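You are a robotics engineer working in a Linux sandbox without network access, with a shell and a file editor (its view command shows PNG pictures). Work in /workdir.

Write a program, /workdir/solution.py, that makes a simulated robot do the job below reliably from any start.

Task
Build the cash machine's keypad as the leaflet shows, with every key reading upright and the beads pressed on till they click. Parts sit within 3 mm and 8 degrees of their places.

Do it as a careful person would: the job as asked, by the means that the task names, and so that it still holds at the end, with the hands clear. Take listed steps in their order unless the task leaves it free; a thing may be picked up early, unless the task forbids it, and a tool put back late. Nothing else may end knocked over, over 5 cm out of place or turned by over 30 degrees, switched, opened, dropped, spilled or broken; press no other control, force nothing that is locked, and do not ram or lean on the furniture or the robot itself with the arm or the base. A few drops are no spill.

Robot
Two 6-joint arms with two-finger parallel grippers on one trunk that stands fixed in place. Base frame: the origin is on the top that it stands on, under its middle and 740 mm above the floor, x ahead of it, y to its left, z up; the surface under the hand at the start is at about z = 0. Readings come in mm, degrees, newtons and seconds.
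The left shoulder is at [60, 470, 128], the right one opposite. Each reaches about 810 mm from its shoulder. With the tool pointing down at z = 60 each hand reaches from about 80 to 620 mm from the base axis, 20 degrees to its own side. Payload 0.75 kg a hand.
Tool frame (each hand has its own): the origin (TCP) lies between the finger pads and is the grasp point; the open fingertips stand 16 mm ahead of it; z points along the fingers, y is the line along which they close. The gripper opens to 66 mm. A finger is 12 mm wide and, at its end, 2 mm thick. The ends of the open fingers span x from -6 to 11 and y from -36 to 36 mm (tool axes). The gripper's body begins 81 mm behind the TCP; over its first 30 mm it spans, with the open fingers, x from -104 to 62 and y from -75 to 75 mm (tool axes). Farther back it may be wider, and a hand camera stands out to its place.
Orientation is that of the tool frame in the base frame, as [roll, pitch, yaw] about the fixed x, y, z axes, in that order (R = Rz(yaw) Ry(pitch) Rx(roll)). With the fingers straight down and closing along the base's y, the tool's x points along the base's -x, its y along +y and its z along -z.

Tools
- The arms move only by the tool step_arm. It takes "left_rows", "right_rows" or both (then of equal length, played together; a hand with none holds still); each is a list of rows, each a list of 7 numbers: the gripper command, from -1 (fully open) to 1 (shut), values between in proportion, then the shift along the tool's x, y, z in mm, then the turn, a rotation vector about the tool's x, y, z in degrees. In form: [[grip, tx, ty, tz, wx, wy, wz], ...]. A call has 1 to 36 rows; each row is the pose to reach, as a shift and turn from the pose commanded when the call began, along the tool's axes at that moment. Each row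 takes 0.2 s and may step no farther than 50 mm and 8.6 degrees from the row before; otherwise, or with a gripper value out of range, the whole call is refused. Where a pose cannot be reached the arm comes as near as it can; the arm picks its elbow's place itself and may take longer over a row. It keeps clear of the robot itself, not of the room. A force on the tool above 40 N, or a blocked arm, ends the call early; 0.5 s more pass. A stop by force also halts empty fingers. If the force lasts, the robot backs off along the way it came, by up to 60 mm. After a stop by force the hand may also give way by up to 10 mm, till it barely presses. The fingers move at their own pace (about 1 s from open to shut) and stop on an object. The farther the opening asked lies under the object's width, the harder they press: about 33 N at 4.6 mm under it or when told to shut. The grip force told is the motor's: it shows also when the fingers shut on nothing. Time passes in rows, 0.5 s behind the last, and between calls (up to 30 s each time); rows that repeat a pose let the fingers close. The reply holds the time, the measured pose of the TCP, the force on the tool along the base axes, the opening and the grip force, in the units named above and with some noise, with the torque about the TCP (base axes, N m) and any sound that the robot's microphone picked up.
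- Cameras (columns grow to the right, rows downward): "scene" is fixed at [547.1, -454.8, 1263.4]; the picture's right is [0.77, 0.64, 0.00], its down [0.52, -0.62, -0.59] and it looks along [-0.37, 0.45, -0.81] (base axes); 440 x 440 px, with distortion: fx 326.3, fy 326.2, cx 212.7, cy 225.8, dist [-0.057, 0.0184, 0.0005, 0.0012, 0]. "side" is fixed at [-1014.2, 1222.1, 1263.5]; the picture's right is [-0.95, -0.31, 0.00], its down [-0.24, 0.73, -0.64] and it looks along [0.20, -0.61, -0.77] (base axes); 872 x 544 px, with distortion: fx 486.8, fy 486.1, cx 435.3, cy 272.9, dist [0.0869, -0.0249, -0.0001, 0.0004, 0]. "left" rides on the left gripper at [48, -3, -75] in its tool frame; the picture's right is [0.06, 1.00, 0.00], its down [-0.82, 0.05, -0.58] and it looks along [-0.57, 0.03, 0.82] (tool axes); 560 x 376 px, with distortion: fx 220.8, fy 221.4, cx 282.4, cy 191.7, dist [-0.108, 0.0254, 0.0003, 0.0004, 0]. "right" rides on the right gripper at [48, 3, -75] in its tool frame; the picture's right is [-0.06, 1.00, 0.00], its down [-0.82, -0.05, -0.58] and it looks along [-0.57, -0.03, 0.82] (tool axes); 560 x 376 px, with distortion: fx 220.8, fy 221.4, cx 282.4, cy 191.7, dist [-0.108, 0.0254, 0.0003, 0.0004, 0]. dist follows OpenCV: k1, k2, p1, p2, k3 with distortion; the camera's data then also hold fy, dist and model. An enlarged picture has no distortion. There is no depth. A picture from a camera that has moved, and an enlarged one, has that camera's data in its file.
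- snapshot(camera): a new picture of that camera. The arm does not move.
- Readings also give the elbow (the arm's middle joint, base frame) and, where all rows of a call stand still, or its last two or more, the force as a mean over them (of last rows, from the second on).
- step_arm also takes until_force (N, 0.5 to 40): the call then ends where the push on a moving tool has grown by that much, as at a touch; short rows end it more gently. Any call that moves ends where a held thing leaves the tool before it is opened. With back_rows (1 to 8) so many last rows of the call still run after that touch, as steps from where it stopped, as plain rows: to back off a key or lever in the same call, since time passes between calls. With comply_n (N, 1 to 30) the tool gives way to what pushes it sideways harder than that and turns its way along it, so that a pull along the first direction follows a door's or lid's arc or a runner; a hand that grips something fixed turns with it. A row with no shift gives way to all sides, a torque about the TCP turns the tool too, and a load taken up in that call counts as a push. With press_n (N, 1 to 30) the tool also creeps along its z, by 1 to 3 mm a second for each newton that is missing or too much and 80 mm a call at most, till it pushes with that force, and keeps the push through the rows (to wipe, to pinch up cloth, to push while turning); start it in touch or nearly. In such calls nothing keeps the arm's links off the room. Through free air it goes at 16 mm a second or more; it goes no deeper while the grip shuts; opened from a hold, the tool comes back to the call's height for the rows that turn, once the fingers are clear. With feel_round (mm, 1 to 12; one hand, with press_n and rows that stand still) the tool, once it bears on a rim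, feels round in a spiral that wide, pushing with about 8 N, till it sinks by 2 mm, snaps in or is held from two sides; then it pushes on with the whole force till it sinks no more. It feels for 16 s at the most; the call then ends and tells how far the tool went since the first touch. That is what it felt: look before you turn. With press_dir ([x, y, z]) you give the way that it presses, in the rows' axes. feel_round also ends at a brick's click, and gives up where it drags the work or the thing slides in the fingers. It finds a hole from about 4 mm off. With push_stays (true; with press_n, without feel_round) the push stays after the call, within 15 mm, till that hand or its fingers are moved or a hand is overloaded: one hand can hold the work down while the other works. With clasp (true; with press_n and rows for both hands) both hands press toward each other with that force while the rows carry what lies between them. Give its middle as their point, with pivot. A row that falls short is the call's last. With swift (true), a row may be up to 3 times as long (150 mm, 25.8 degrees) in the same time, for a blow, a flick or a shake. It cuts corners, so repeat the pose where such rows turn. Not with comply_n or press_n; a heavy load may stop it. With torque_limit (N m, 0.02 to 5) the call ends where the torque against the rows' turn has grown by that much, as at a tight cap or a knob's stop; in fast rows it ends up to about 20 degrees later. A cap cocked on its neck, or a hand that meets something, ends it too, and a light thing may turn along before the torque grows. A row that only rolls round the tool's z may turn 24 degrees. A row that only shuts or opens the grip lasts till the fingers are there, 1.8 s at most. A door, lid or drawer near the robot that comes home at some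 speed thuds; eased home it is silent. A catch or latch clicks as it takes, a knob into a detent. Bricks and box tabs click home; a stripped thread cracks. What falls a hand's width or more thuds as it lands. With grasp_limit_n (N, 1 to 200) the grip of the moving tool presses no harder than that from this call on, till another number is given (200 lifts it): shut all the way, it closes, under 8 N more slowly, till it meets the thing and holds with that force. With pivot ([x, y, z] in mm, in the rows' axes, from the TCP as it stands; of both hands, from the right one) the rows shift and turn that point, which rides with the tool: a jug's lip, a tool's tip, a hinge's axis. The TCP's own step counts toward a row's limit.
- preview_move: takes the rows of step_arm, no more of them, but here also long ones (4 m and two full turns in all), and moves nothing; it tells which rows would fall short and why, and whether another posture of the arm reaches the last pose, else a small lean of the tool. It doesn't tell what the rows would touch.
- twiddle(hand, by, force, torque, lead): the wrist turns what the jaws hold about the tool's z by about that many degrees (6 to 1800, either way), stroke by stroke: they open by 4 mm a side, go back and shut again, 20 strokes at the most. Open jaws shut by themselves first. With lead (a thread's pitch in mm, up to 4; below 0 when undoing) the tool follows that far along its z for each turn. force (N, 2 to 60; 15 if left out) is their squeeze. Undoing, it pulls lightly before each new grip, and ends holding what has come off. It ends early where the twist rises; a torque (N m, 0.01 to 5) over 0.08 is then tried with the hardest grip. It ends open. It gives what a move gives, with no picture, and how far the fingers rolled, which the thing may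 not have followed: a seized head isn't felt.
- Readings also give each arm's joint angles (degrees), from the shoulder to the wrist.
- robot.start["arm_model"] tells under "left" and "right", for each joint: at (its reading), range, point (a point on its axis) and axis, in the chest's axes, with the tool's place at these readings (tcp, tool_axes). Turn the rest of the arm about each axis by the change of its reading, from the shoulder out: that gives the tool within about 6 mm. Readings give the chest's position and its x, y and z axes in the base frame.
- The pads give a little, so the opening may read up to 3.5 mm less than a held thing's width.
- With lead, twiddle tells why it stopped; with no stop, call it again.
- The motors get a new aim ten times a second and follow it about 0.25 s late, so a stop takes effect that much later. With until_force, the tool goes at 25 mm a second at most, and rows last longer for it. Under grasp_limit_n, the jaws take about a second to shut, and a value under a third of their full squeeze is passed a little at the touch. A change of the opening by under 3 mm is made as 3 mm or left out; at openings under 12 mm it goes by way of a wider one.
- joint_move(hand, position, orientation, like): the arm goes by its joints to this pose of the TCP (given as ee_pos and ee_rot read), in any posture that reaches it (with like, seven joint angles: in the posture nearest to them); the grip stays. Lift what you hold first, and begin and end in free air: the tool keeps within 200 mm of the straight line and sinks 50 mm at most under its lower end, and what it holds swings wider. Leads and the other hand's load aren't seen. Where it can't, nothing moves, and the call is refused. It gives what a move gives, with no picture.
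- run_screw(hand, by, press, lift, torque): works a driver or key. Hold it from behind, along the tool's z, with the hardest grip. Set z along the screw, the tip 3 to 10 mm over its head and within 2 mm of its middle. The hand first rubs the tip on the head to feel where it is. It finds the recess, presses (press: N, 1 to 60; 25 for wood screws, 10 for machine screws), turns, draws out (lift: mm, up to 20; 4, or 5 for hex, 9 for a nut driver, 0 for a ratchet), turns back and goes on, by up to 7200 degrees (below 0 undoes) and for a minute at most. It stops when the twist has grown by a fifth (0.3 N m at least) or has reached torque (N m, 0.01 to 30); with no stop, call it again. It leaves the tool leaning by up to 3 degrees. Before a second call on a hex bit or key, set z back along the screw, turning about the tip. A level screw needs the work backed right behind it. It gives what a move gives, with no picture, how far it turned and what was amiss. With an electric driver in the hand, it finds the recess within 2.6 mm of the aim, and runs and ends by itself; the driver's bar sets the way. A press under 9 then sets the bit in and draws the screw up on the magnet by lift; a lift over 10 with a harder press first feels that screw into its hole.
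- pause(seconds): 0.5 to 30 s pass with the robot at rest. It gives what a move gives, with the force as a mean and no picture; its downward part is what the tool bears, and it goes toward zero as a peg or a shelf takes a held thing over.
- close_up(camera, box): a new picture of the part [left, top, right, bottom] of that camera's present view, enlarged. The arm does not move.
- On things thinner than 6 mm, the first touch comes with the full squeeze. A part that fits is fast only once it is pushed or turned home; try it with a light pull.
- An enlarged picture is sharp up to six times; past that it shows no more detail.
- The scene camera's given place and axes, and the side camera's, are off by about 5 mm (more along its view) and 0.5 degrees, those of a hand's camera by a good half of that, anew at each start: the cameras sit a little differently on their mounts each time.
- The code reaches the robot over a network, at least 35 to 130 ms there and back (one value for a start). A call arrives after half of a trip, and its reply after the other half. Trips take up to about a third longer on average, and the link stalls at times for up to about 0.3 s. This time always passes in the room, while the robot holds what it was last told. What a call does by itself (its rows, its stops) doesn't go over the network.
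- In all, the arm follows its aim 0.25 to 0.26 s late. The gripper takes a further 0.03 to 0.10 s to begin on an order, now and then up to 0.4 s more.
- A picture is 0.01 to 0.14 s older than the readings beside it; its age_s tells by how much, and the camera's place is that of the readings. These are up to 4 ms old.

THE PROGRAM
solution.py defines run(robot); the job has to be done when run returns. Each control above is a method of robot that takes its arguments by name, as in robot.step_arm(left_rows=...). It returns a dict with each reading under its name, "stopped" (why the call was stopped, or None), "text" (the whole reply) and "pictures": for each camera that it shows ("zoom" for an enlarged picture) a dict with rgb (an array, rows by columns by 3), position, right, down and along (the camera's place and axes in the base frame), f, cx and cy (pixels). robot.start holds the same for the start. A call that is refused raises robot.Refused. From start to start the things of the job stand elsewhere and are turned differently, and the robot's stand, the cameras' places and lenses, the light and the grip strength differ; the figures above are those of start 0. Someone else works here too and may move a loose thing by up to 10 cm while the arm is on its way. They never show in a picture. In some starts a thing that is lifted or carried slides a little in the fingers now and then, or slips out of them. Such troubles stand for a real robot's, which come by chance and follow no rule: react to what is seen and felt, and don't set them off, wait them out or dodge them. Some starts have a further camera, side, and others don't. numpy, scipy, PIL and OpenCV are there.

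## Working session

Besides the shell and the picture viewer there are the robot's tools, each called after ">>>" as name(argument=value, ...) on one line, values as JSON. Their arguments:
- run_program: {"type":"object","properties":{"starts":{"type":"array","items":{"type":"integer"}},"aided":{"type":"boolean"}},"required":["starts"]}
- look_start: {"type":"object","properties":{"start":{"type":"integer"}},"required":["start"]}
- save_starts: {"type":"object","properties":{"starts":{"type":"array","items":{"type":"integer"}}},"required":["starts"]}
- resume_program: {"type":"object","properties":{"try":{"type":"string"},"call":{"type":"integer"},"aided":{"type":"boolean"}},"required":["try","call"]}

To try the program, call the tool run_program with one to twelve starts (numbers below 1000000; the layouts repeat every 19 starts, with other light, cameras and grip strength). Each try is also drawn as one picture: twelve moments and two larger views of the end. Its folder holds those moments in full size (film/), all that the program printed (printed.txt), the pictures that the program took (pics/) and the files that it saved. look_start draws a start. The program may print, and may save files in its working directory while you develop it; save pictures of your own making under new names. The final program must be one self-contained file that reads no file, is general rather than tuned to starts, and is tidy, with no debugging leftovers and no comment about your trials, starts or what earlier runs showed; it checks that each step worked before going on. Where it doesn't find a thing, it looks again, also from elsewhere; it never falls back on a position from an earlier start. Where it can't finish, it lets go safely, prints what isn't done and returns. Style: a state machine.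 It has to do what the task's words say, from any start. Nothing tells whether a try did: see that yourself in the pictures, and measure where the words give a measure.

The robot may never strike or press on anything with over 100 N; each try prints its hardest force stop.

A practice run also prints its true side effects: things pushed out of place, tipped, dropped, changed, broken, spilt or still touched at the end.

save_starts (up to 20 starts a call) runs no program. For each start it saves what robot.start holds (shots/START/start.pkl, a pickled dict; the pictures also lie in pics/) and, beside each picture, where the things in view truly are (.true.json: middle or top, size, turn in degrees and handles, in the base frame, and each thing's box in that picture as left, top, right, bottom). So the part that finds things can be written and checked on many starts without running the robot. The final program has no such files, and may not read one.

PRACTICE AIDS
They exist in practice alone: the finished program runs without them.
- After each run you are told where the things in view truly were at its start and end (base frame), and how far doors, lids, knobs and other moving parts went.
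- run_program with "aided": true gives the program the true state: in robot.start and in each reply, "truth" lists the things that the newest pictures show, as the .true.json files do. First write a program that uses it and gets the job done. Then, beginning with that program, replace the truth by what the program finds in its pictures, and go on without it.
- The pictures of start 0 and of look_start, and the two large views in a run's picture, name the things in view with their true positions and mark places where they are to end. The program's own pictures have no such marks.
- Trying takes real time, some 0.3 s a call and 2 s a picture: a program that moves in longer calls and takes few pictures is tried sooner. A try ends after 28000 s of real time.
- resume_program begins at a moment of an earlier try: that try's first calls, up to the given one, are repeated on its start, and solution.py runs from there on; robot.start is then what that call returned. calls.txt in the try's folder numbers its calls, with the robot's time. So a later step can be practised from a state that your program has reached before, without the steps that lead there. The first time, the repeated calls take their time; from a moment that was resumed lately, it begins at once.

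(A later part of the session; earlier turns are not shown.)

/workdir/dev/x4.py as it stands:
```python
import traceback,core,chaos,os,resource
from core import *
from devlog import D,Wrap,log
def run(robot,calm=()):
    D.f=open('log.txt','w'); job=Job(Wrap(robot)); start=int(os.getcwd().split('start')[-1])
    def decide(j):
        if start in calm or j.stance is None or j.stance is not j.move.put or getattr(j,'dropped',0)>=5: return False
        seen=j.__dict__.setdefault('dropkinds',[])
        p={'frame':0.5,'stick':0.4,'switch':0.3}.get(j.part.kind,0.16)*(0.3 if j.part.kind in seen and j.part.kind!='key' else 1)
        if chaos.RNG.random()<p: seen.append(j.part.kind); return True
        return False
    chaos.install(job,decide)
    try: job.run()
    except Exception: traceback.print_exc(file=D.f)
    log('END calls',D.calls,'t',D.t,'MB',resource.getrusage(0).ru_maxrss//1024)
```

View /workdir/v/a.png

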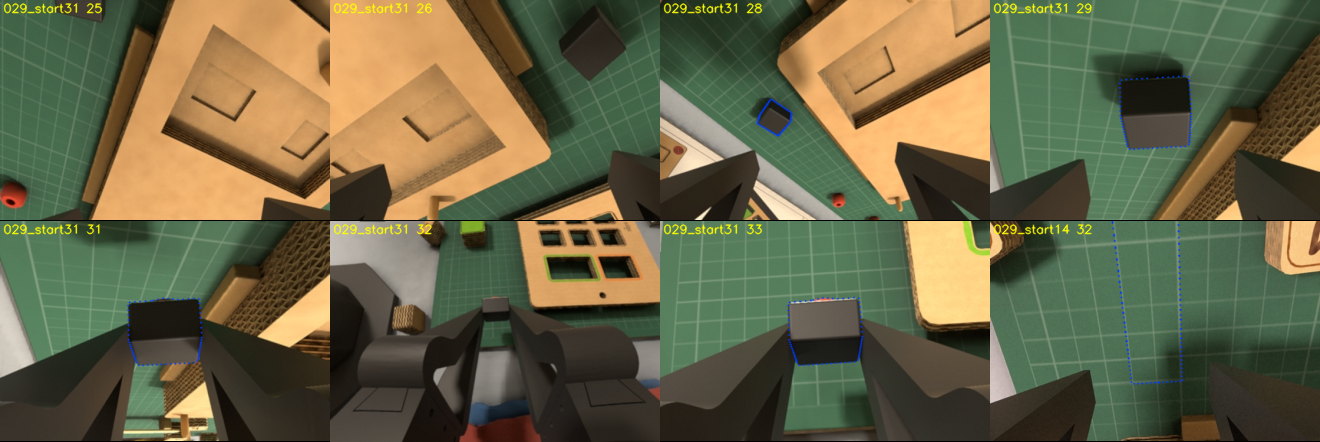

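```bash
cd /workdir; wc -l src/*.py; cat solution.py | head -20; ls runs | tail -20
```

```text
    85 src/a_geom.py
    62 src/b_kin.py
   215 src/c_view.py
   300 src/d_arm.py
   151 src/e_edges.py
    96 src/f_parts.py
   334 src/g_find.py
   124 src/g_search.py
   338 src/h_bench.py
    74 src/i_plan.py
    91 src/j_hands.py
   219 src/k_grasp.py
   184 src/l_scout.py
   464 src/m_job.py
  2737 total
import sys
sys.path.insert(0,'/workdir/dev')
import x4
def run(robot): x4.run(robot,(217,))
027_start219
028_start0
028_start1
028_start10
028_start2
028_start217
028_start3
028_start5
028_start6
028_start8
029_start13
029_start14
029_start15
029_start16
029_start18
029_start217
029_start31
029_start36
029_start45
029_start49
```

```bash
cd /workdir; cat src/d_arm.py
```

```text
# ---------------------------------------------------------------- the hand's shape (tool frame)

TIP = 16.0
TIP_OFFSET = 2.5
FULL_OPENING = 66.0


def finger_section(back):
    """Least and greatest x, inner face and outer face of a finger, so far behind its tip."""
    return -min(5 + 0.36 * back, 30), 5 + 0.2 * back, 0.1 * back, 1.7 + 0.45 * back


def box_points(low, high, spacing):
    """Points on the faces of a box."""
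    ticks = [np.linspace(a, b, int((b - a) / spacing) + 2) for a, b in zip(low, high)]
    points = np.stack(np.meshgrid(*ticks), -1).reshape(-1, 3)
    return points[((points == low) | (points == high)).any(1)]


def finger_points(opening, backs):
    points = []
    for back in backs:
        low, high, inner, outer = finger_section(back)
        points += [(x, sign * (opening / 2 + y), TIP - back) for x in np.linspace(low, high, 5)
                   for y in (inner, (inner + outer) / 2, outer) for sign in (-1, 1)]
    return np.array(points)


HAND_BODY = np.concatenate([
    box_points((-28, -80, -105), (28, 80, -72), 18), box_points((28, -24, -100), (62, 24, -62), 18),
    box_points((-108, -24, -135), (-55, 24, -90), 18), box_points((-35, -40, -230), (35, 40, -105), 40)])


def finger_mask(view, mount, opening, margin=1.5):
    """Pixels of a hand camera that its own fingers hide."""
    height, width = view.shape
    pixels = np.stack(np.meshgrid(np.arange(1.5, width, 4), np.arange(1.5, height, 4)), -1)
    rays = (view.rays(pixels) @ mount[:3, :3].T).astype(np.float32)
    slopes = rays[..., :2] / np.maximum(rays[..., 2:], 0.02)
    mask = np.zeros(pixels.shape[:2], bool)
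    for back in np.r_[-margin, 0:20:1.0, 20:88:2.0]:
        low, high, inner, outer = finger_section(max(back, 0))
        x, y = np.moveaxis(mount[:2, 3] + slopes * (TIP - back - mount[2, 3]), -1, 0)
        across = np.abs(y) - opening / 2
        outer += 3 * max(back - 44, 0)
        mask |= (x > low - margin) & (x < high + margin) & (across > inner - margin) & (across < outer + margin)
    return cv2.resize(mask.astype(np.uint8), (width, height), interpolation=cv2.INTER_NEAREST) > 0


# ---------------------------------------------------------------- arms

class Calibration:
    """Kalman filter for how far a tool truly is from its reading; smooth in the arm's posture."""

    SPREAD = np.array([3.0] * 6 + [6.0] * 3 + [3.0] * 3 + [4.0] * 3 + [0.4] * 3 + [0.2] * 2 + [2.0] * 2 + [0.7] * 4)
    LOCAL = np.array([0.08, 0.08, 0.08, 0.5, 0.5, 0.5])

    def __init__(self, side):
        self.side = side
        self.state = np.zeros(len(self.SPREAD) + 6)
        self.covariance = np.diag(np.r_[self.SPREAD, self.LOCAL] ** 2)
        self.last = np.zeros(6)

    def _terms(self, reading):
        """Effect of each error source on the tool, the posture, and how much of the last local error holds."""
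        q = joints_for(self.side, reading)[0]
        joints, tool = links(self.side, q)
        place, axes = tool[:3, 3], tool[:3, :3]
        shoulder, elbow, wrist = joints[1][1], joints[2][1], joints[3][1]
        spin_axes = np.array([axis for axis, _ in joints] + list(axes.T) + [X, Y])
        pivots = np.array([point for _, point in joints] + [place] * 3 + [shoulder] * 2)
        spins = np.c_[spin_axes, np.radians(np.cross(spin_axes, place - pivots))]
        ways = np.concatenate([np.eye(3), axes.T, turn(Z * q[0]).T, unit(np.array([elbow - shoulder, wrist - elbow]))])
        slides = np.c_[np.zeros_like(ways), ways]
        load = (np.cross(0.6 * place + 0.4 * wrist - pivots[1:5], -Z) * spin_axes[1:5]).sum(1) / 300
        kept = math.exp(-norm((q - self.last) * [1, 1, 1, 1, 1, 0.4]) / 40)
        return np.concatenate([spins[:6], slides[:9], spins[6:], slides[9:], spins[1:5] * load[:, None]]).T, q, kept

    def error(self, reading):
        terms, _, kept = self._terms(reading)
        return terms @ self.state[:-6] + kept * self.state[-6:]

    def true(self, reading):
        return nudged(reading, self.error(reading))

    def reading_for(self, tool, rounds=3):
        reading = tool
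        for _ in range(rounds):
            reading = nudged(tool, -self.error(reading))
        return reading

    def doubt(self, reading):
        """Covariance of true(reading)."""
        terms, _, kept = self._terms(reading)
        design = np.c_[terms, kept * np.eye(6)]
        return design @ self.covariance @ design.T + np.diag(self.LOCAL ** 2 * (1 - kept ** 2))

    def loosen(self):
        self.covariance += np.diag(np.r_[0.3 * self.SPREAD, self.LOCAL] ** 2)

    def learn(self, reading, tool, covariance):
        terms, self.last, kept = self._terms(reading)
        fade = np.r_[np.ones(len(self.SPREAD)), np.full(6, kept)]
        self.state *= fade
        self.covariance *= np.outer(fade, fade)
        self.covariance[-6:, -6:] += np.diag(self.LOCAL ** 2 * (1 - kept ** 2) + (0.2 * self.LOCAL) ** 2)
        design = np.c_[terms, np.eye(6)]
        gain = self.covariance @ design.T @ np.linalg.inv(design @ self.covariance @ design.T + covariance)
        self.state += gain @ (step_to(tool, reading) - design @ self.state)
        self.covariance -= gain @ design @ self.covariance
        self.covariance = (self.covariance + self.covariance.T) / 2


def moved_covariance(covariance, offset):
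    """Covariance of a pose step, taken about a point so far from the one it was given for."""
    change = np.eye(6)
    change[3:, :3] = np.radians(np.cross(np.eye(3), offset)).T
    return change @ covariance @ change.T


class Trouble(Exception):
    """A step did not work out."""


class Link:
    """The robot's controls, with an ear for the beads: they snap when they go home and pop when they come off."""

    def __init__(self, robot):
        self.robot = robot
        self.clicked = False

    def call(self, control, **arguments):
        reply = getattr(self.robot, control)(**arguments)
        for sound in re.findall(r"snap|click|pop", " ".join(re.findall(r"heard:.*", reply["text"]))):
            self.clicked = sound != "pop"
        return reply


class Arm:
    """One arm with its gripper and camera. Poses are true ones unless they are called readings."""

    def __init__(self, link, side):
        self.link, self.side = link, side
        self.sign = 1 if side == "left" else -1
        self.calibration = Calibration(side)
        self.note(link.call("pause", seconds=1))
        self.aim = self.q.copy()
        self.grip = -1.0
        picture = link.call("snapshot", camera=side)["pictures"][side]
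        self.mount = shifted(inverse(self.reading) @ camera_pose(picture), -TIP_OFFSET * X)
        self.mounted = False
        self.lens = View(picture, np.eye(4))

    def note(self, reply):
        axes = Rotation.from_euler("xyz", reply[self.side + "_ee_rot"], degrees=True).as_matrix()
        self.reading = pose(reply[self.side + "_ee_pos"], axes)
        self.q = joints_for(self.side, self.reading)[0]
        self.opening = reply[self.side + "_gripper_width"]
        self.force = np.array(reply[self.side + "_ft_force"])
        self.given_mount = None

    @property
    def tool(self):
        return self.calibration.true(self.reading)

    def joints(self, tool, rounds=3):
        return joints_for(self.side, self.calibration.reading_for(tool, rounds))

    def room(self, tool):
        return room(self.side, *self.joints(tool))

    def rows(self, aims):
        origin = inverse(tool_at(self.side, self.aim))
        steps = [origin @ tool_at(self.side, q) for q in aims]
        return {self.side + "_rows": [[float(v) for v in (self.grip, *step[:3, 3], *turn_of(step))] for step in steps]}

    def clears_foot(self, tools):
        """Whether the robot lets the hand take these poses; it is asked if they lie near the arm's foot."""
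        if foot_room(self.side, np.array(tools)).min() > 25:
            return True
        path = [self.joints(tool)[0] for tool in tools]
        lead_in = list(np.linspace(self.aim, path[0], 5)[1:-1])
        text = self.link.call("preview_move", **self.rows(lead_in + path))["text"]
        return all(int(row) <= len(lead_in) for row in re.findall(r"\d+", text.split("(")[0]))

    def send(self, aims):
        """Plays joint aims as rows. Returns whether they were cut short."""
        for first in range(0, len(aims), 20):
            chunk = aims[first:first + 20]
            reply = self.link.call("step_arm", **self.rows(chunk))
            self.note(reply)
            self.aim = chunk[-1].copy()
            if reply["stopped"] or "out of reach" in reply["text"]:
                self.aim = self.q.copy()
                return True
        return False

    def with_lead(self, path):
        """Aims that run ahead of a joint path by the play that friction gives each joint."""
        play = np.array([0.13, 0.0, 0.3, 0.12, 0.2, 0.13])
        side, previous, aims = np.zeros(6), self.q, []
        for q in path:
            play[1] = 0.55 + 0.01 * max(q[1], 0)
            side = np.clip(side + (q - previous) / [0.05, 0.06, 0.07, 0.12, 0.12, 0.2], -1, 1)
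            aims.append(q + play * side)
            previous = q
        return aims

    def paced(self, path, speed):
        """A joint path from the present posture, resampled into rows that start and end gently."""
        path = np.array([self.q, *path])
        tools = [tool_at(self.side, q) for q in path]
        steps = np.array([step_to(b, a) for a, b in zip(tools, tools[1:])])
        rows = np.maximum(np.linalg.norm(steps[:, 3:], axis=1) / speed, np.linalg.norm(steps[:, :3], axis=1) / 5.8)
        marks = np.r_[0, np.cumsum(rows + 1e-6)]
        pace = np.ones(int(marks[-1]) + 2)
        pace[[0, -1]] = 0.5
        ticks = np.cumsum(pace) / pace.sum() * marks[-1]
        return list(np.array([np.interp(ticks, marks, column) for column in path.T]).T)

    def follow(self, path, speed, touching=False):
        """Runs a joint path and ends with every joint slack in its play. What is left of the way in free air
        tells how far the commanded pose has drifted."""
        aims = self.with_lead(self.paced(path, speed))
        if self.send(self.bridged(aims + [aims[-1], path[-1]])):
            raise Trouble("a move of the %s arm was cut short" % self.side)
        log('   err', self.side, int(touching), len(aims), 10 * (self.q - self.aim), step_to(self.reading, tool_at(self.side, self.aim))[3:])  #dbg
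        if not touching:
            self.aim += 0.35 * (self.q - self.aim)

    def bridged(self, aims):
        """The aims, led in from the present one if that lies far off, as after a push."""
        gap = step_to(tool_at(self.side, aims[0]), tool_at(self.side, self.aim))
        count = int(max(norm(gap[3:]) / 40, norm(gap[:3]) / 7)) + 1
        return [self.aim + (aims[0] - self.aim) * k / count for k in range(1, count)] + aims

    def line(self, goal):
        """Joint path of a straight move."""
        start, end = self.reading, self.calibration.reading_for(goal)
        step = step_to(end, start)
        count = int(max(norm(step[3:]) / 10, norm(step[:3]) / 5)) + 1
        return [joints_for(self.side, nudged(start, step * k / count))[0] for k in range(1, count + 1)]

    def slide(self, goal, speed=10.0, touching=False):
        self.follow(self.line(goal), speed, touching)

    def settle(self, goal, sideways=0.6, height=1.2, tries=4, speed=6.0):
        """Repeats short moves until the fingertips are at the goal, asking less as the tries run out.
        It gives up where they stay well off, so as not to press on what is in their way."""
        last, blocked = math.inf, 0.0
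        for attempt in range(tries):
            miss = step_to(goal @ pose(Z * TIP), self.tool @ pose(Z * TIP))
            distance, slack = norm(miss[3:]), 1 + (attempt / tries) ** 2
            last, blocked = distance, blocked + distance if distance > max(last - 1.0, 3.0) else 0.0
            if blocked > 8 or norm(miss[3:5]) < sideways * slack and abs(miss[5]) < height * slack and norm(miss[:3]) < 0.8 * slack:
                blocked > 8 and log('   BLOCKED', miss)  #dbg
                return
            self.slide(goal, speed)

    def push(self, limit):
        """Leans straight down, harder step by step, until a click is heard or the force is at its limit.
        Then it eases off, but not so far that it could pull on what it holds."""
        joints, tool = links(self.side, self.q)
        give = np.array([np.cross(axis, apply(tool, Z * TIP) - point) @ -Z for axis, point in joints]) / JOINT_STIFFNESS
        start = self.aim
        for force in range(8, 60, 4):
            if self.link.clicked or self.send([start + force * give] * 3) or self.force[2] > limit:
                break
        log('   pushed', force, self.force, self.link.clicked, step_to(self.reading, tool))  #dbg
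        self.send(list(np.linspace(self.aim, self.q + 7 * give, 4)[1:]))

    def set_opening(self, opening):
        self.grip = float(np.clip(1 - 2 * opening / FULL_OPENING, -1, 1))
        self.send([self.aim, self.aim])

    def open(self):
        if self.grip > -1:
            self.set_opening(FULL_OPENING)

    def picture(self, around=None, radius=0.0):
        """A picture of the hand's camera; enlarged to a ball of that radius if a point is given."""
        if around is None:
            picture = self.link.call("snapshot", camera=self.side)["pictures"][self.side]
        else:
            self.lens.camera = self.tool @ self.mount
            height, width = self.lens.shape
            half = float(np.clip(radius * self.lens.scale(around), height / 12, height / 2 - 1))
            half = np.array([half * width / height, half])
            middle = np.clip(self.lens.project(around), half, np.array([width, height]) - half)
            box = [int(round(value)) for value in (*(middle - half), *(middle + half))]
            picture = self.link.call("close_up", camera=self.side, box=box)["pictures"]["zoom"]
        if self.given_mount is None:
            self.given_mount = inverse(self.reading) @ camera_pose(picture)
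        self.reading = camera_pose(picture) @ inverse(self.given_mount)
        self.q = joints_for(self.side, self.reading)[0]
        view = View(picture, self.tool @ self.mount)
        view.hidden = finger_mask(view, self.mount, self.opening)
        return view
```

```bash
cd /workdir; cat src/m_job.py
```

```text
# ---------------------------------------------------------------- carrying a part

class Hold:
    """A part between the fingers, and how it sits there."""

    SLIDES = [(0, 0, 0, 0, 0, 4), (0, 0, 0, 4, 0, 0), (0, 0, 0, -4, 0, 0), (0, 12, 0, 0, 0, 0), (0, -12, 0, 0, 0, 0),
              (0, 0, 0, 0, 0, 8), (0, 0, 0, 0, 0, -4)]

    def __init__(self, hands, part, stance, in_hand):
        self.hands, self.part, self.arm, self.origin = hands, part, stance.arm, stance
        self.exact = part.kind not in ("frame", "stick") and is_level(part.kind, stance.frame)
        squared = step_to(in_hand @ stance.grasp.tool @ pose(Z * TIP), pose(Z * TIP)) * (0, 1, 0, 1, 0, 1)
        self.in_hand = nudged(pose(Z * TIP), squared) @ pose(-Z * TIP) @ inverse(stance.grasp.tool)

    @property
    def frame(self):
        return self.arm.tool @ self.in_hand

    @property
    def width(self):
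        return self.origin.grasp.width

    def tool_for(self, frame):
        return frame @ inverse(self.in_hand)

    def look(self):
        """Measures how the part sits in the fingers; returns the views, a whole and an enlarged one."""
        kind, axes = self.part.kind, np.kron(np.eye(2), self.arm.tool[:3, :3])
        views = [self.hands.glance(self.arm, self.part.solids(self.frame)), self.arm.picture(self.frame[:3, 3], HALF[kind][0] + 22)]
        used = [view if kind == "frame" else view.masked(None) for view in views_of(kind, views)]
        fit = self._unslid(used) if kind == "stick" else self._unmoved(used) if self.exact else None
        if fit is None or fit.support < 0.75:
            spreads = np.diag([1.0, 4, 1.0, 2.5, 0.8, 2.0])
            free = refit(used, kind, self.frame, axes @ spreads ** 2 @ axes.T, self.SLIDES @ axes.T)
            if free and (fit is None or free.support > fit.support + 0.15):
                fit, self.exact = free, False
        if fit is None:
            raise Trouble("the %s does not sit in the fingers as it should" % kind)
        self.in_hand = inverse(self.arm.tool) @ fit.pose
        log('   in hand', step_to(self.in_hand @ self.origin.grasp.tool, np.eye(4)))  #dbg
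        return views

    def _unmoved(self, views):
        """Fit of a small part that sits as it was taken: its tilt and its distance from the camera, which one
        picture tells badly, are kept. None if it has moved."""
        sight = unit(self.frame[:3, 3] - views[-1].eye)
        closing = self.arm.tool[:3, 1]
        prior = np.eye(6)
        prior[:3, :3] -= 0.97 * np.outer(closing, closing)
        prior[3:, 3:] -= 0.999 * np.outer(sight, sight)
        fit = refit(views, self.part.kind, self.frame, prior, ())
        return fit if fit and norm(step_to(fit.pose, self.frame)[3:]) < 1.2 else None

    def _unslid(self, views):
        """Fit of the stick if its end is still where it was; a wide search may take the pocket's rim for that end."""
        def ends(view, frame):
            edges = part_edges("stick")(view, frame)
            return edges[np.abs(edges.along[:, 1]) > 0.7]

        fit = fit_edges(views, self.frame, part_edges("stick"), (1,) * 6, (1.2, 0.8, 0.5))
        log('   unslid', fit.support, fit_edges(views, fit.pose, ends, (0.02,) * 6, (0.8,)).support, step_to(fit.pose, self.frame))  #dbg
        show(views[-1], "stick", fit.pose)  #dbg
        return fit if fit.support > 0.85 and fit_edges(views, fit.pose, ends, (0.02,) * 6, (0.8,)).support > 0.7 else None

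    def carry(self, frame):
        load = apply(self.in_hand, load_points(self.part.kind))
        self.hands.travel(self.arm, self.tool_for(frame), load, self.hands.bench.terrain(self.part))

    def clearances(self, frame):
        """How far the fingertips and the rest of the hand are over the bench when the part has a pose."""
        terrain, tool = self.hands.bench.terrain(self.part), self.tool_for(frame)
        return [terrain.clearance(apply(tool, points), spread) for points, spread in zip(hand_points(self.width), (0, 3))]

    def set_down(self, stance):
        """Brings the part to rest as a stance has it; or tilted, if it has so turned in the fingers that the hand would not fit."""
        frame = stance.frame
        if self.clearances(frame)[1] < 2:
            frame, points = stance.tool @ self.in_hand, np.concatenate(SOLIDS[self.part.kind])
            frame = shifted(frame, Z * (apply(stance.frame, points)[:, 2].min() - apply(frame, points)[:, 2].min()))
        self.carry(shifted(frame, 20 * Z))
        with contextlib.suppress(Trouble):
            self.look()
        self.arm.settle(self.tool_for(shifted(frame, 0.5 * Z)), 4.0, 1.0, 3)

    def lift(self):
        """Raises the part straight up and makes sure that it came along."""
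        self.arm.slide(shifted(self.arm.tool, 22 * Z), 8)
        self.look()

    def lower(self):
        """Lowers the part onto whatever is under it."""
        gap = self.hands.bench.terrain(self.part).clearance(apply(self.frame, load_points(self.part.kind)), 0)
        self.arm.slide(shifted(self.arm.tool, -max(gap, 0) * Z), 6)


def views_of(kind, views):
    """Of a whole picture and an enlarged one, those that serve to fit a kind of part."""
    return views if kind in ("frame", "stick") else views[1:]


# ---------------------------------------------------------------- the job

ENTRY = {"switch": RECESS_DEPTH, "stick": RECESS_DEPTH, "frame": PEG_HEIGHT, "bead": PEG_HEIGHT - FRAME_THICKNESS,
         "key": FRAME_THICKNESS, "confirm": FRAME_THICKNESS, "cancel": FRAME_THICKNESS}
ASIDE = [(0, 0), (0, 0), (0, 0), (0.9, 0), (-0.9, 0), (0, 0.9), (0, -0.9), (1, 1), (-1, -1), (1, -1), (-1, 1),
         (1.7, 0), (-1.7, 0), (0, 1.7), (0, -1.7), (0, 0)]


class State(enum.Enum):
    SURVEY, CHOOSE, PICK, STAGE, SEAT, PRESS, CHECK, DIAGNOSE, REVIEW, RECOVER, END = range(11)


class Job:
    """The state machine. Each state's method does one step, checks it, and names the next state."""

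    def __init__(self, robot):
        self.bench = Bench()
        self.hands = Hands(robot, self.bench)
        self.scout = Scout(self.hands, self.bench)
        self.attempts = collections.Counter()
        self.failed = []
        self.losses = 0
        self.clicked = set()
        self.step = self.part = self.move = self.stance = self.hold = None

    def run(self, state=State.SURVEY):
        mishaps = (Trouble, self.hands.link.robot.Refused, ValueError, IndexError, cv2.error)
        while state is not State.END:
            checkpoint(self, state)  #dbg
            try:
                state = getattr(self, state.name.lower())()
            except mishaps as trouble:
                print("Trouble at %s: %s" % (self.step or "the start", trouble))
                log('TROUBLE', trouble if isinstance(trouble, Trouble) else __import__('traceback').format_exc())  #dbg
                state = State.RECOVER if self.allowed("recovery", 30) else State.END
        for action in ([self.hold.lower, self.let_go] if self.hold else []) + [self.hands.rest]:
            with contextlib.suppress(*mishaps):
                action()
        print("Not done: " + ", ".join(self.undone()) if self.undone() else "The keypad is built.")
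        log('UNDONE', self.undone())  #dbg

    @property
    def arm(self):
        return self.move.pick.arm

    def allowed(self, what, limit):
        self.attempts[what] += 1
        return self.attempts[what] <= limit

    def unseated(self):
        seated = {part.name for part in self.bench.parts if part.seated}
        return [name for name in ORDER if name not in seated]

    def undone(self):
        silent = [name for name in ORDER if kind_of(name) == "bead" and name not in self.clicked | set(self.unseated())]
        return self.unseated() + [name + " (no click was heard)" for name in silent]

    def survey(self):
        """Charts the bench and finds the parts that are not known."""
        if not self.allowed(("survey", self.step), 5):
            return State.END
        self.stance = None
        if not self.scout.survey():
            return State.SURVEY
        self.scout.inspect_leads()
        if self.losses or self.attempts["survey", self.step] > 2:
            self.scout.inspect_keypad()
        return State.CHOOSE

    def choose(self):
        """Plans the next move of the first part in the leaflet that is not seated."""
        self.stance = None
        if not self.unseated():
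            return State.REVIEW
        self.step = self.unseated()[0]
        if self.scout.missing() and self.allowed(("search", self.losses), 1):
            return State.SURVEY
        self.bench.fallen = None
        if not self.allowed(self.step, 20):
            return State.END
        kind, seat = kind_of(self.step), self.bench.base @ seat_of(self.step)
        loose = [part for part in self.bench.parts if part.kind == kind and not part.seated]
        parts = [part for part in loose if part.name == self.step or kind == "bead"]
        if not parts:
            parts, seat = [part for part in loose if part.name is None], None
        strays = [part for part in self.bench.parts if not part.seated and self.bench.on_keypad(part.place)]
        if strays:
            parts, seat = (strays[:1], seat) if strays[0] in parts else (strays[:1], None)
        for caution in (1.0, 0.7, 0.45, 0.2, 0.0):
            plan = functools.partial(Planner, self.hands.arms, self.bench, failed=self.failed, caution=caution)
            moves = [(move, part) for part in parts if (move := plan(part).move(seat))] or self.clearing_moves(plan, parts, seat)
            if moves:
                self.move, self.part = min(moves, key=lambda option: option[0].cost)
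                log(' move', self.step, self.arm.side, 'final' if self.move.final else self.move.put.frame[:3, 3], 'cost', self.move.cost, 'lean', self.move.pick.grasp.lean, angle(self.move.pick.tool[:3, 2], -Z), 'gaps', self.move.pick.gap, self.move.put.gap, 'caution', caution)  #dbg
                return State.PICK
        log('NO MOVE', self.step, [part.place for part in parts])  #dbg
        for part in parts:
            self.bench.parts.remove(part)
        return State.SURVEY

    def clearing_moves(self, plan, parts, seat):
        """A move that takes a neighbour away, where the neighbours are what keeps the hand from a part."""
        for part in parts:
            near = sorted((other for other in self.bench.parts if not other.seated and other.kind != "frame"
                           and 0 < norm(other.place - part.place) < 100), key=lambda other: norm(other.place - part.place))
            needed = next((count for count in range(1, len(near) + 1) if plan(part, gone=near[:count]).move(seat)), 0)
            for other in reversed(near[:needed]):
                if move := plan(other, avoid=part.place).move(None):
                    return [(move, other)]
        return []

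    def lose(self, part, fell=False):
        self.losses += 1
        self.scout.relocate(part, fell)
        return State.CHOOSE

    def pick(self):
        """Looks at the part once more, takes it and lifts it."""
        arm, part = self.arm, self.part
        stance = self.stance = self.move.pick
        arm.set_opening(stance.opening)
        self.hands.travel(arm, stance.tool @ pose(-Z * STANDOFF))
        views = [self.hands.glance(arm), arm.picture(part.place, HALF[part.kind][0] + 22)]
        frame = fit_lying(views_of(part.kind, views), part.kind, stance.frame, self.bench.levels(part.place))
        if frame is None:
            return self.lose(part)
        if part.kind in PEN_INSET and frame[2, 2] > 0.8:
            score, name, upright = read_face(views[1], frame, part.kind)
            log('   read', name, score)  #dbg
            if score > 0.75 and (name != part.name or norm(step_to(upright, frame)) > 1):
                self.bench.parts.remove(part)
                self.scout.add(Part(part.kind, upright, name))
                return State.CHOOSE
        change = step_to(frame, stance.frame)
        part.pose = stance.frame = frame
        if (norm(change[3:]) > 5 or norm(change[:3]) > 8) and self.allowed(("replan", part), 2):
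            return State.CHOOSE
        self.attempts["replan", part] = 0
        self.close_in(stance)
        in_hand = inverse(arm.tool) @ frame
        arm.set_opening(0)
        log('   shut', arm.opening, stance.grasp.width)  #dbg
        if not -4 < arm.opening - stance.grasp.width < 2:
            arm.set_opening(stance.opening)
            raise Trouble("the fingers did not close on the %s" % part.kind)
        self.hold = Hold(self.hands, part, stance, in_hand)
        if part.kind == "frame":
            self.bench.suspect(part.solids()[0])
        self.hold.lift()
        self.stance = self.move.put
        return State.SEAT if self.move.final else State.STAGE

    def close_in(self, stance):
        """Brings the open fingers round a part; where they meet something, once more and less wide."""
        arm = stance.arm
        for narrow in (False, True):
            arm.settle(stance.tool @ pose(-Z * 16), 1.5, 3, 2, 10)
            if narrow:
                stance.gap = 2.3
                arm.set_opening(stance.opening)
            arm.settle(stance.tool, 1.0, 1.0, 7)
            miss = step_to(arm.tool @ pose(Z * TIP), stance.tool @ pose(Z * TIP))
            log('   at grasp', miss)  #dbg
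            if norm(miss[3:5]) < 3.5 and miss[5] < 3.5:
                return
        raise Trouble("something is in the fingers' way")

    def let_go(self, stance=None):
        """Opens the fingers as far as a stance has room for, and draws them back."""
        hold, self.hold = self.hold, None
        hold.part.pose = hold.frame
        hold.arm.set_opening((stance or hold.origin).opening)
        self.hands.withdraw()

    def stage(self):
        """Leaves the part on a free spot of the mat, from where another grasp or the other hand can go on."""
        part, frame = self.part, self.move.put.frame
        self.hold.set_down(self.move.put)
        log('   staged', step_to(self.hold.frame, frame))  #dbg
        if self.hold.frame[2, 3] > frame[2, 3] + 7:
            self.bench.suspect(apply(frame, CORNERS * (HALF[part.kind] + 15)))
            raise Trouble("the spot for the %s is not free" % part.kind)
        self.let_go(self.move.put)
        if frame[2, 2] > 0.8:
            frame = flat(0, 0, MAT_TOP + HALF[part.kind][2], yaw_of(part.pose))
        part.pose = pose((*part.place[:2], frame[2, 3]), frame[:3, :3])
        if part.kind == "key" and part.name is None:
            self.scout.relocate(part)
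        return State.CHOOSE

    def find_seat(self, views, name, screens):
        """A seat's pose as the views show it, from the edges of the frame or the base that the screens do not hide."""
        if name == "frame":
            return self.bench.base @ seat_of(name)
        fit = self.bench.fit_plate(views, screens, (0.1, 0.1, 0.4, 1.5, 1.5, 0.5), (2.5, 1.5, 0.8, 0.5))
        plate = fit.pose if fit else self.bench.top_plate()[0]
        if name in RECESSES:
            return plate @ seat_of(name)
        if views[0].registered and fit and fit.support > 0.85 and norm((plate - self.bench.base)[:2, 3]) < 2.5:
            self.bench.part("frame").pose = flat(*plate[:2, 3], BASE_TOP + HALF["frame"][2], yaw_of(plate))
        return (self.bench.base if kind_of(name) == "bead" else plate @ inverse(seat_of("frame"))) @ seat_of(name)

    def line_up(self, offset):
        """Brings the held part to an offset from its seat; returns the seat's pose."""
        hold = self.hold
        for _ in range(3):
            views = hold.look()
            seat = self.find_seat(views, self.step, self.part.solids(hold.frame))
            goal = hold.tool_for(shifted(seat, offset))
            miss = step_to(goal, self.arm.tool)
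            log('   miss', miss)  #dbg
            if self.arm.room(goal) < -1:
                raise Trouble("the arm cannot hold the %s level over its seat" % self.part.kind)
            self.arm.settle(goal, 0.45 if self.part.kind in ("switch", "stick", "frame") else 0.6, 2.5, 6)
            log('   settled', step_to(goal, self.arm.tool))  #dbg
            if norm(miss[:3]) < 1.5 and norm(miss[3:5]) < 3:
                break
        return seat

    def seat(self):
        """Lowers the part into its seat; where it stays on the rim, it is lifted and tried a little aside."""
        arm, hold, kind = self.arm, self.hold, self.part.kind
        hover, push = Z * (ENTRY[kind] + 4), Z * (2.5 if kind in ("switch", "stick", "bead") else -0.3)
        seat = self.bench.base @ seat_of(self.step)
        if hold.clearances(seat)[0] < 0.2:
            raise Trouble("the fingers sit too low on the %s" % kind)
        hold.carry(shifted(seat, hover + 5 * Z))
        self.hands.link.clicked, stops = False, []
        for aside in ASIDE:
            seat = self.line_up(hover + (*aside, 0))
            arm.slide(hold.tool_for(shifted(seat, (*aside, 0) - push)), 4, True)
            log('   down', step_to(seat, hold.frame), arm.force)  #dbg
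            stops.append(hold.frame[2, 3] - seat[2, 3])
            if stops[-1] < (np.clip(max(stops) - 2.1, 1.0, 2.5) if kind in RECESSES else 0.45 * ENTRY[kind]):
                break
            arm.slide(hold.tool_for(shifted(seat, hover)), 4)
        else:
            raise Trouble("the %s does not go into its seat" % kind)
        if kind == "bead":
            return State.PRESS
        self.let_go(self.move.put)
        return State.CHECK

    def press(self):
        """Pushes a bead home while it is held, or with the fingertips if it has been left without a click."""
        arm, held = self.arm, self.hold is not None
        if not held:
            axes = self.move.put.tool[:3, :3]
            lowest = np.array([np.clip(-40 * axes[2, 0], -4.5, 4.5), 0, TIP])
            tool = pose(apply(self.bench.base @ seat_of(self.step), Z * (HALF["bead"][2] + 2)) - axes @ lowest, axes)
            self.hands.travel(arm, shifted(tool, 25 * Z))
            arm.set_opening(2 * BORE)
            self.hands.glance(arm)
            arm.settle(shifted(tool, 4 * Z), 0.7, 2.5)
            arm.slide(tool, 4, True)
        arm.push(26 if held else 32)
        if held:
            self.let_go(self.move.put)
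        else:
            self.hands.withdraw()
            arm.set_opening(self.move.put.opening)
        return State.CHECK

    def measure(self, part, name):
        """Whether a part lies in a seat, and its pose (None if it is not seen there). It is looked at from where
        the hand is and, if that leaves doubt, from two more sides."""
        arm, kind, seat = self.hands.busy, part.kind, self.bench.base @ seat_of(name)
        radius, lenient, seen = HALF[kind][0] + 22, self.attempts["misfit", name] > 1, []
        for look in range(3):
            if look:
                toward = turn(Z * 120) @ unit((seen[-1].eye - seat[:3, 3]) * (1, 1, 0)) + 1.7 * Z
                views = self.hands.look_at(seat[:3, 3], radius, toward)
            else:
                views = [self.hands.glance(arm), arm.picture(seat[:3, 3], radius)]
            correction = seat @ inverse(self.find_seat(views, name, part.solids(seat)))
            for view in views_of(kind, views):
                view.camera = correction @ view.camera
                seen.append(view)
            fit = refit(seen, kind, seat, (4, 4, 3, 2, 2, 2.5), sunk=0.0 if kind in ("frame", "bead") else ENTRY[kind] + 5)
            if fit:
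                error = step_to(fit.pose, seat)
                log('CHECK', name, look, error)  #dbg
                height = 1.3 if kind in RECESSES and not lenient else 2.6
                if norm(error[:3]) < (7 if lenient or kind == "bead" else 4.5) and norm(error[3:5]) < 2.4 and error[5] < height:
                    return True, fit.pose
        return False, fit and fit.pose

    def check(self):
        """Makes sure that the part which was just left lies in its seat."""
        part, seat = self.part, self.bench.base @ seat_of(self.step)
        sits, frame = self.measure(part, self.step)
        if part.kind == "bead" and self.hands.link.clicked:
            self.clicked.add(self.step)
        elif not sits:
            self.attempts["misfit", self.step] += 1
            if frame is None:
                return self.lose(part, True)
            part.pose = frame
            return State.CHOOSE
        elif part.kind == "bead":
            part.pose = seat
            return State.DIAGNOSE
        return self.accept(flat(*frame[:2, 3], seat[2, 3], yaw_of(frame)) if part.kind == "frame" else seat)

    def accept(self, frame):
        self.part.pose, self.part.name, self.part.seated = frame, self.step, True
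        return State.CHOOSE

    def diagnose(self):
        """A bead that gave no click is pressed again, unless its narrow end is down: then it has to be turned over."""
        part = self.part
        evidence = self.scout.look_for_top(part.pose, unit((part.place - self.bench.base[:3, 3]) * (1, 1, 0)) + 0.35 * Z)
        log('   narrow end', evidence)  #dbg
        if evidence > -0.04 and self.allowed(("press", self.move.put), 2):
            return State.PRESS
        if evidence < 0.04 and self.allowed(("turn", self.step), 2):
            part.pose = part.pose @ OVER
            return State.CHOOSE
        return self.accept(part.pose)

    def review(self):
        """Looks at every key once more; one that has been disturbed is seated anew."""
        if not self.allowed("review", 3):
            return State.END
        for name in reversed(KEY_SEATS):
            part = self.bench.part(name)
            if norm((self.hands.busy.tool[:3, 3] - part.place)[:2]) > 45:
                self.hands.look_at(part.place, 35)
            sits, frame = self.measure(part, name)
            if not sits:
                part.seated = False
                if frame is None:
                    return self.lose(part, True)
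                part.pose = frame
                return State.CHOOSE
        return State.END

    def recover(self):
        """Frees the hand after a step went wrong: a part that is still held goes back, one that fell is looked for."""
        hold, stance, self.stance = self.hold, self.stance, None
        if hold:
            hold.arm.set_opening(0)
            log('   recover', hold.arm.opening, hold.frame[:3, 3])  #dbg
            if hold.arm.opening < 8:
                hold.part.pose, self.hold = hold.frame, None
                self.hands.withdraw()
                return self.lose(hold.part, True)
            if self.allowed(hold, 1):
                hold.lift()
                hold.set_down(hold.origin)
            elif self.allowed(hold, 3):
                hold.lower()
            self.let_go()
        elif self.hands.busy:
            self.hands.withdraw()
        self.failed += [stance] if stance else []
        if stance and not self.allowed(("trouble", self.part), 2):
            return self.lose(self.part)
        return State.SURVEY if self.bench.base is None else State.CHOOSE


def run(robot):
    Job(robot).run()
```

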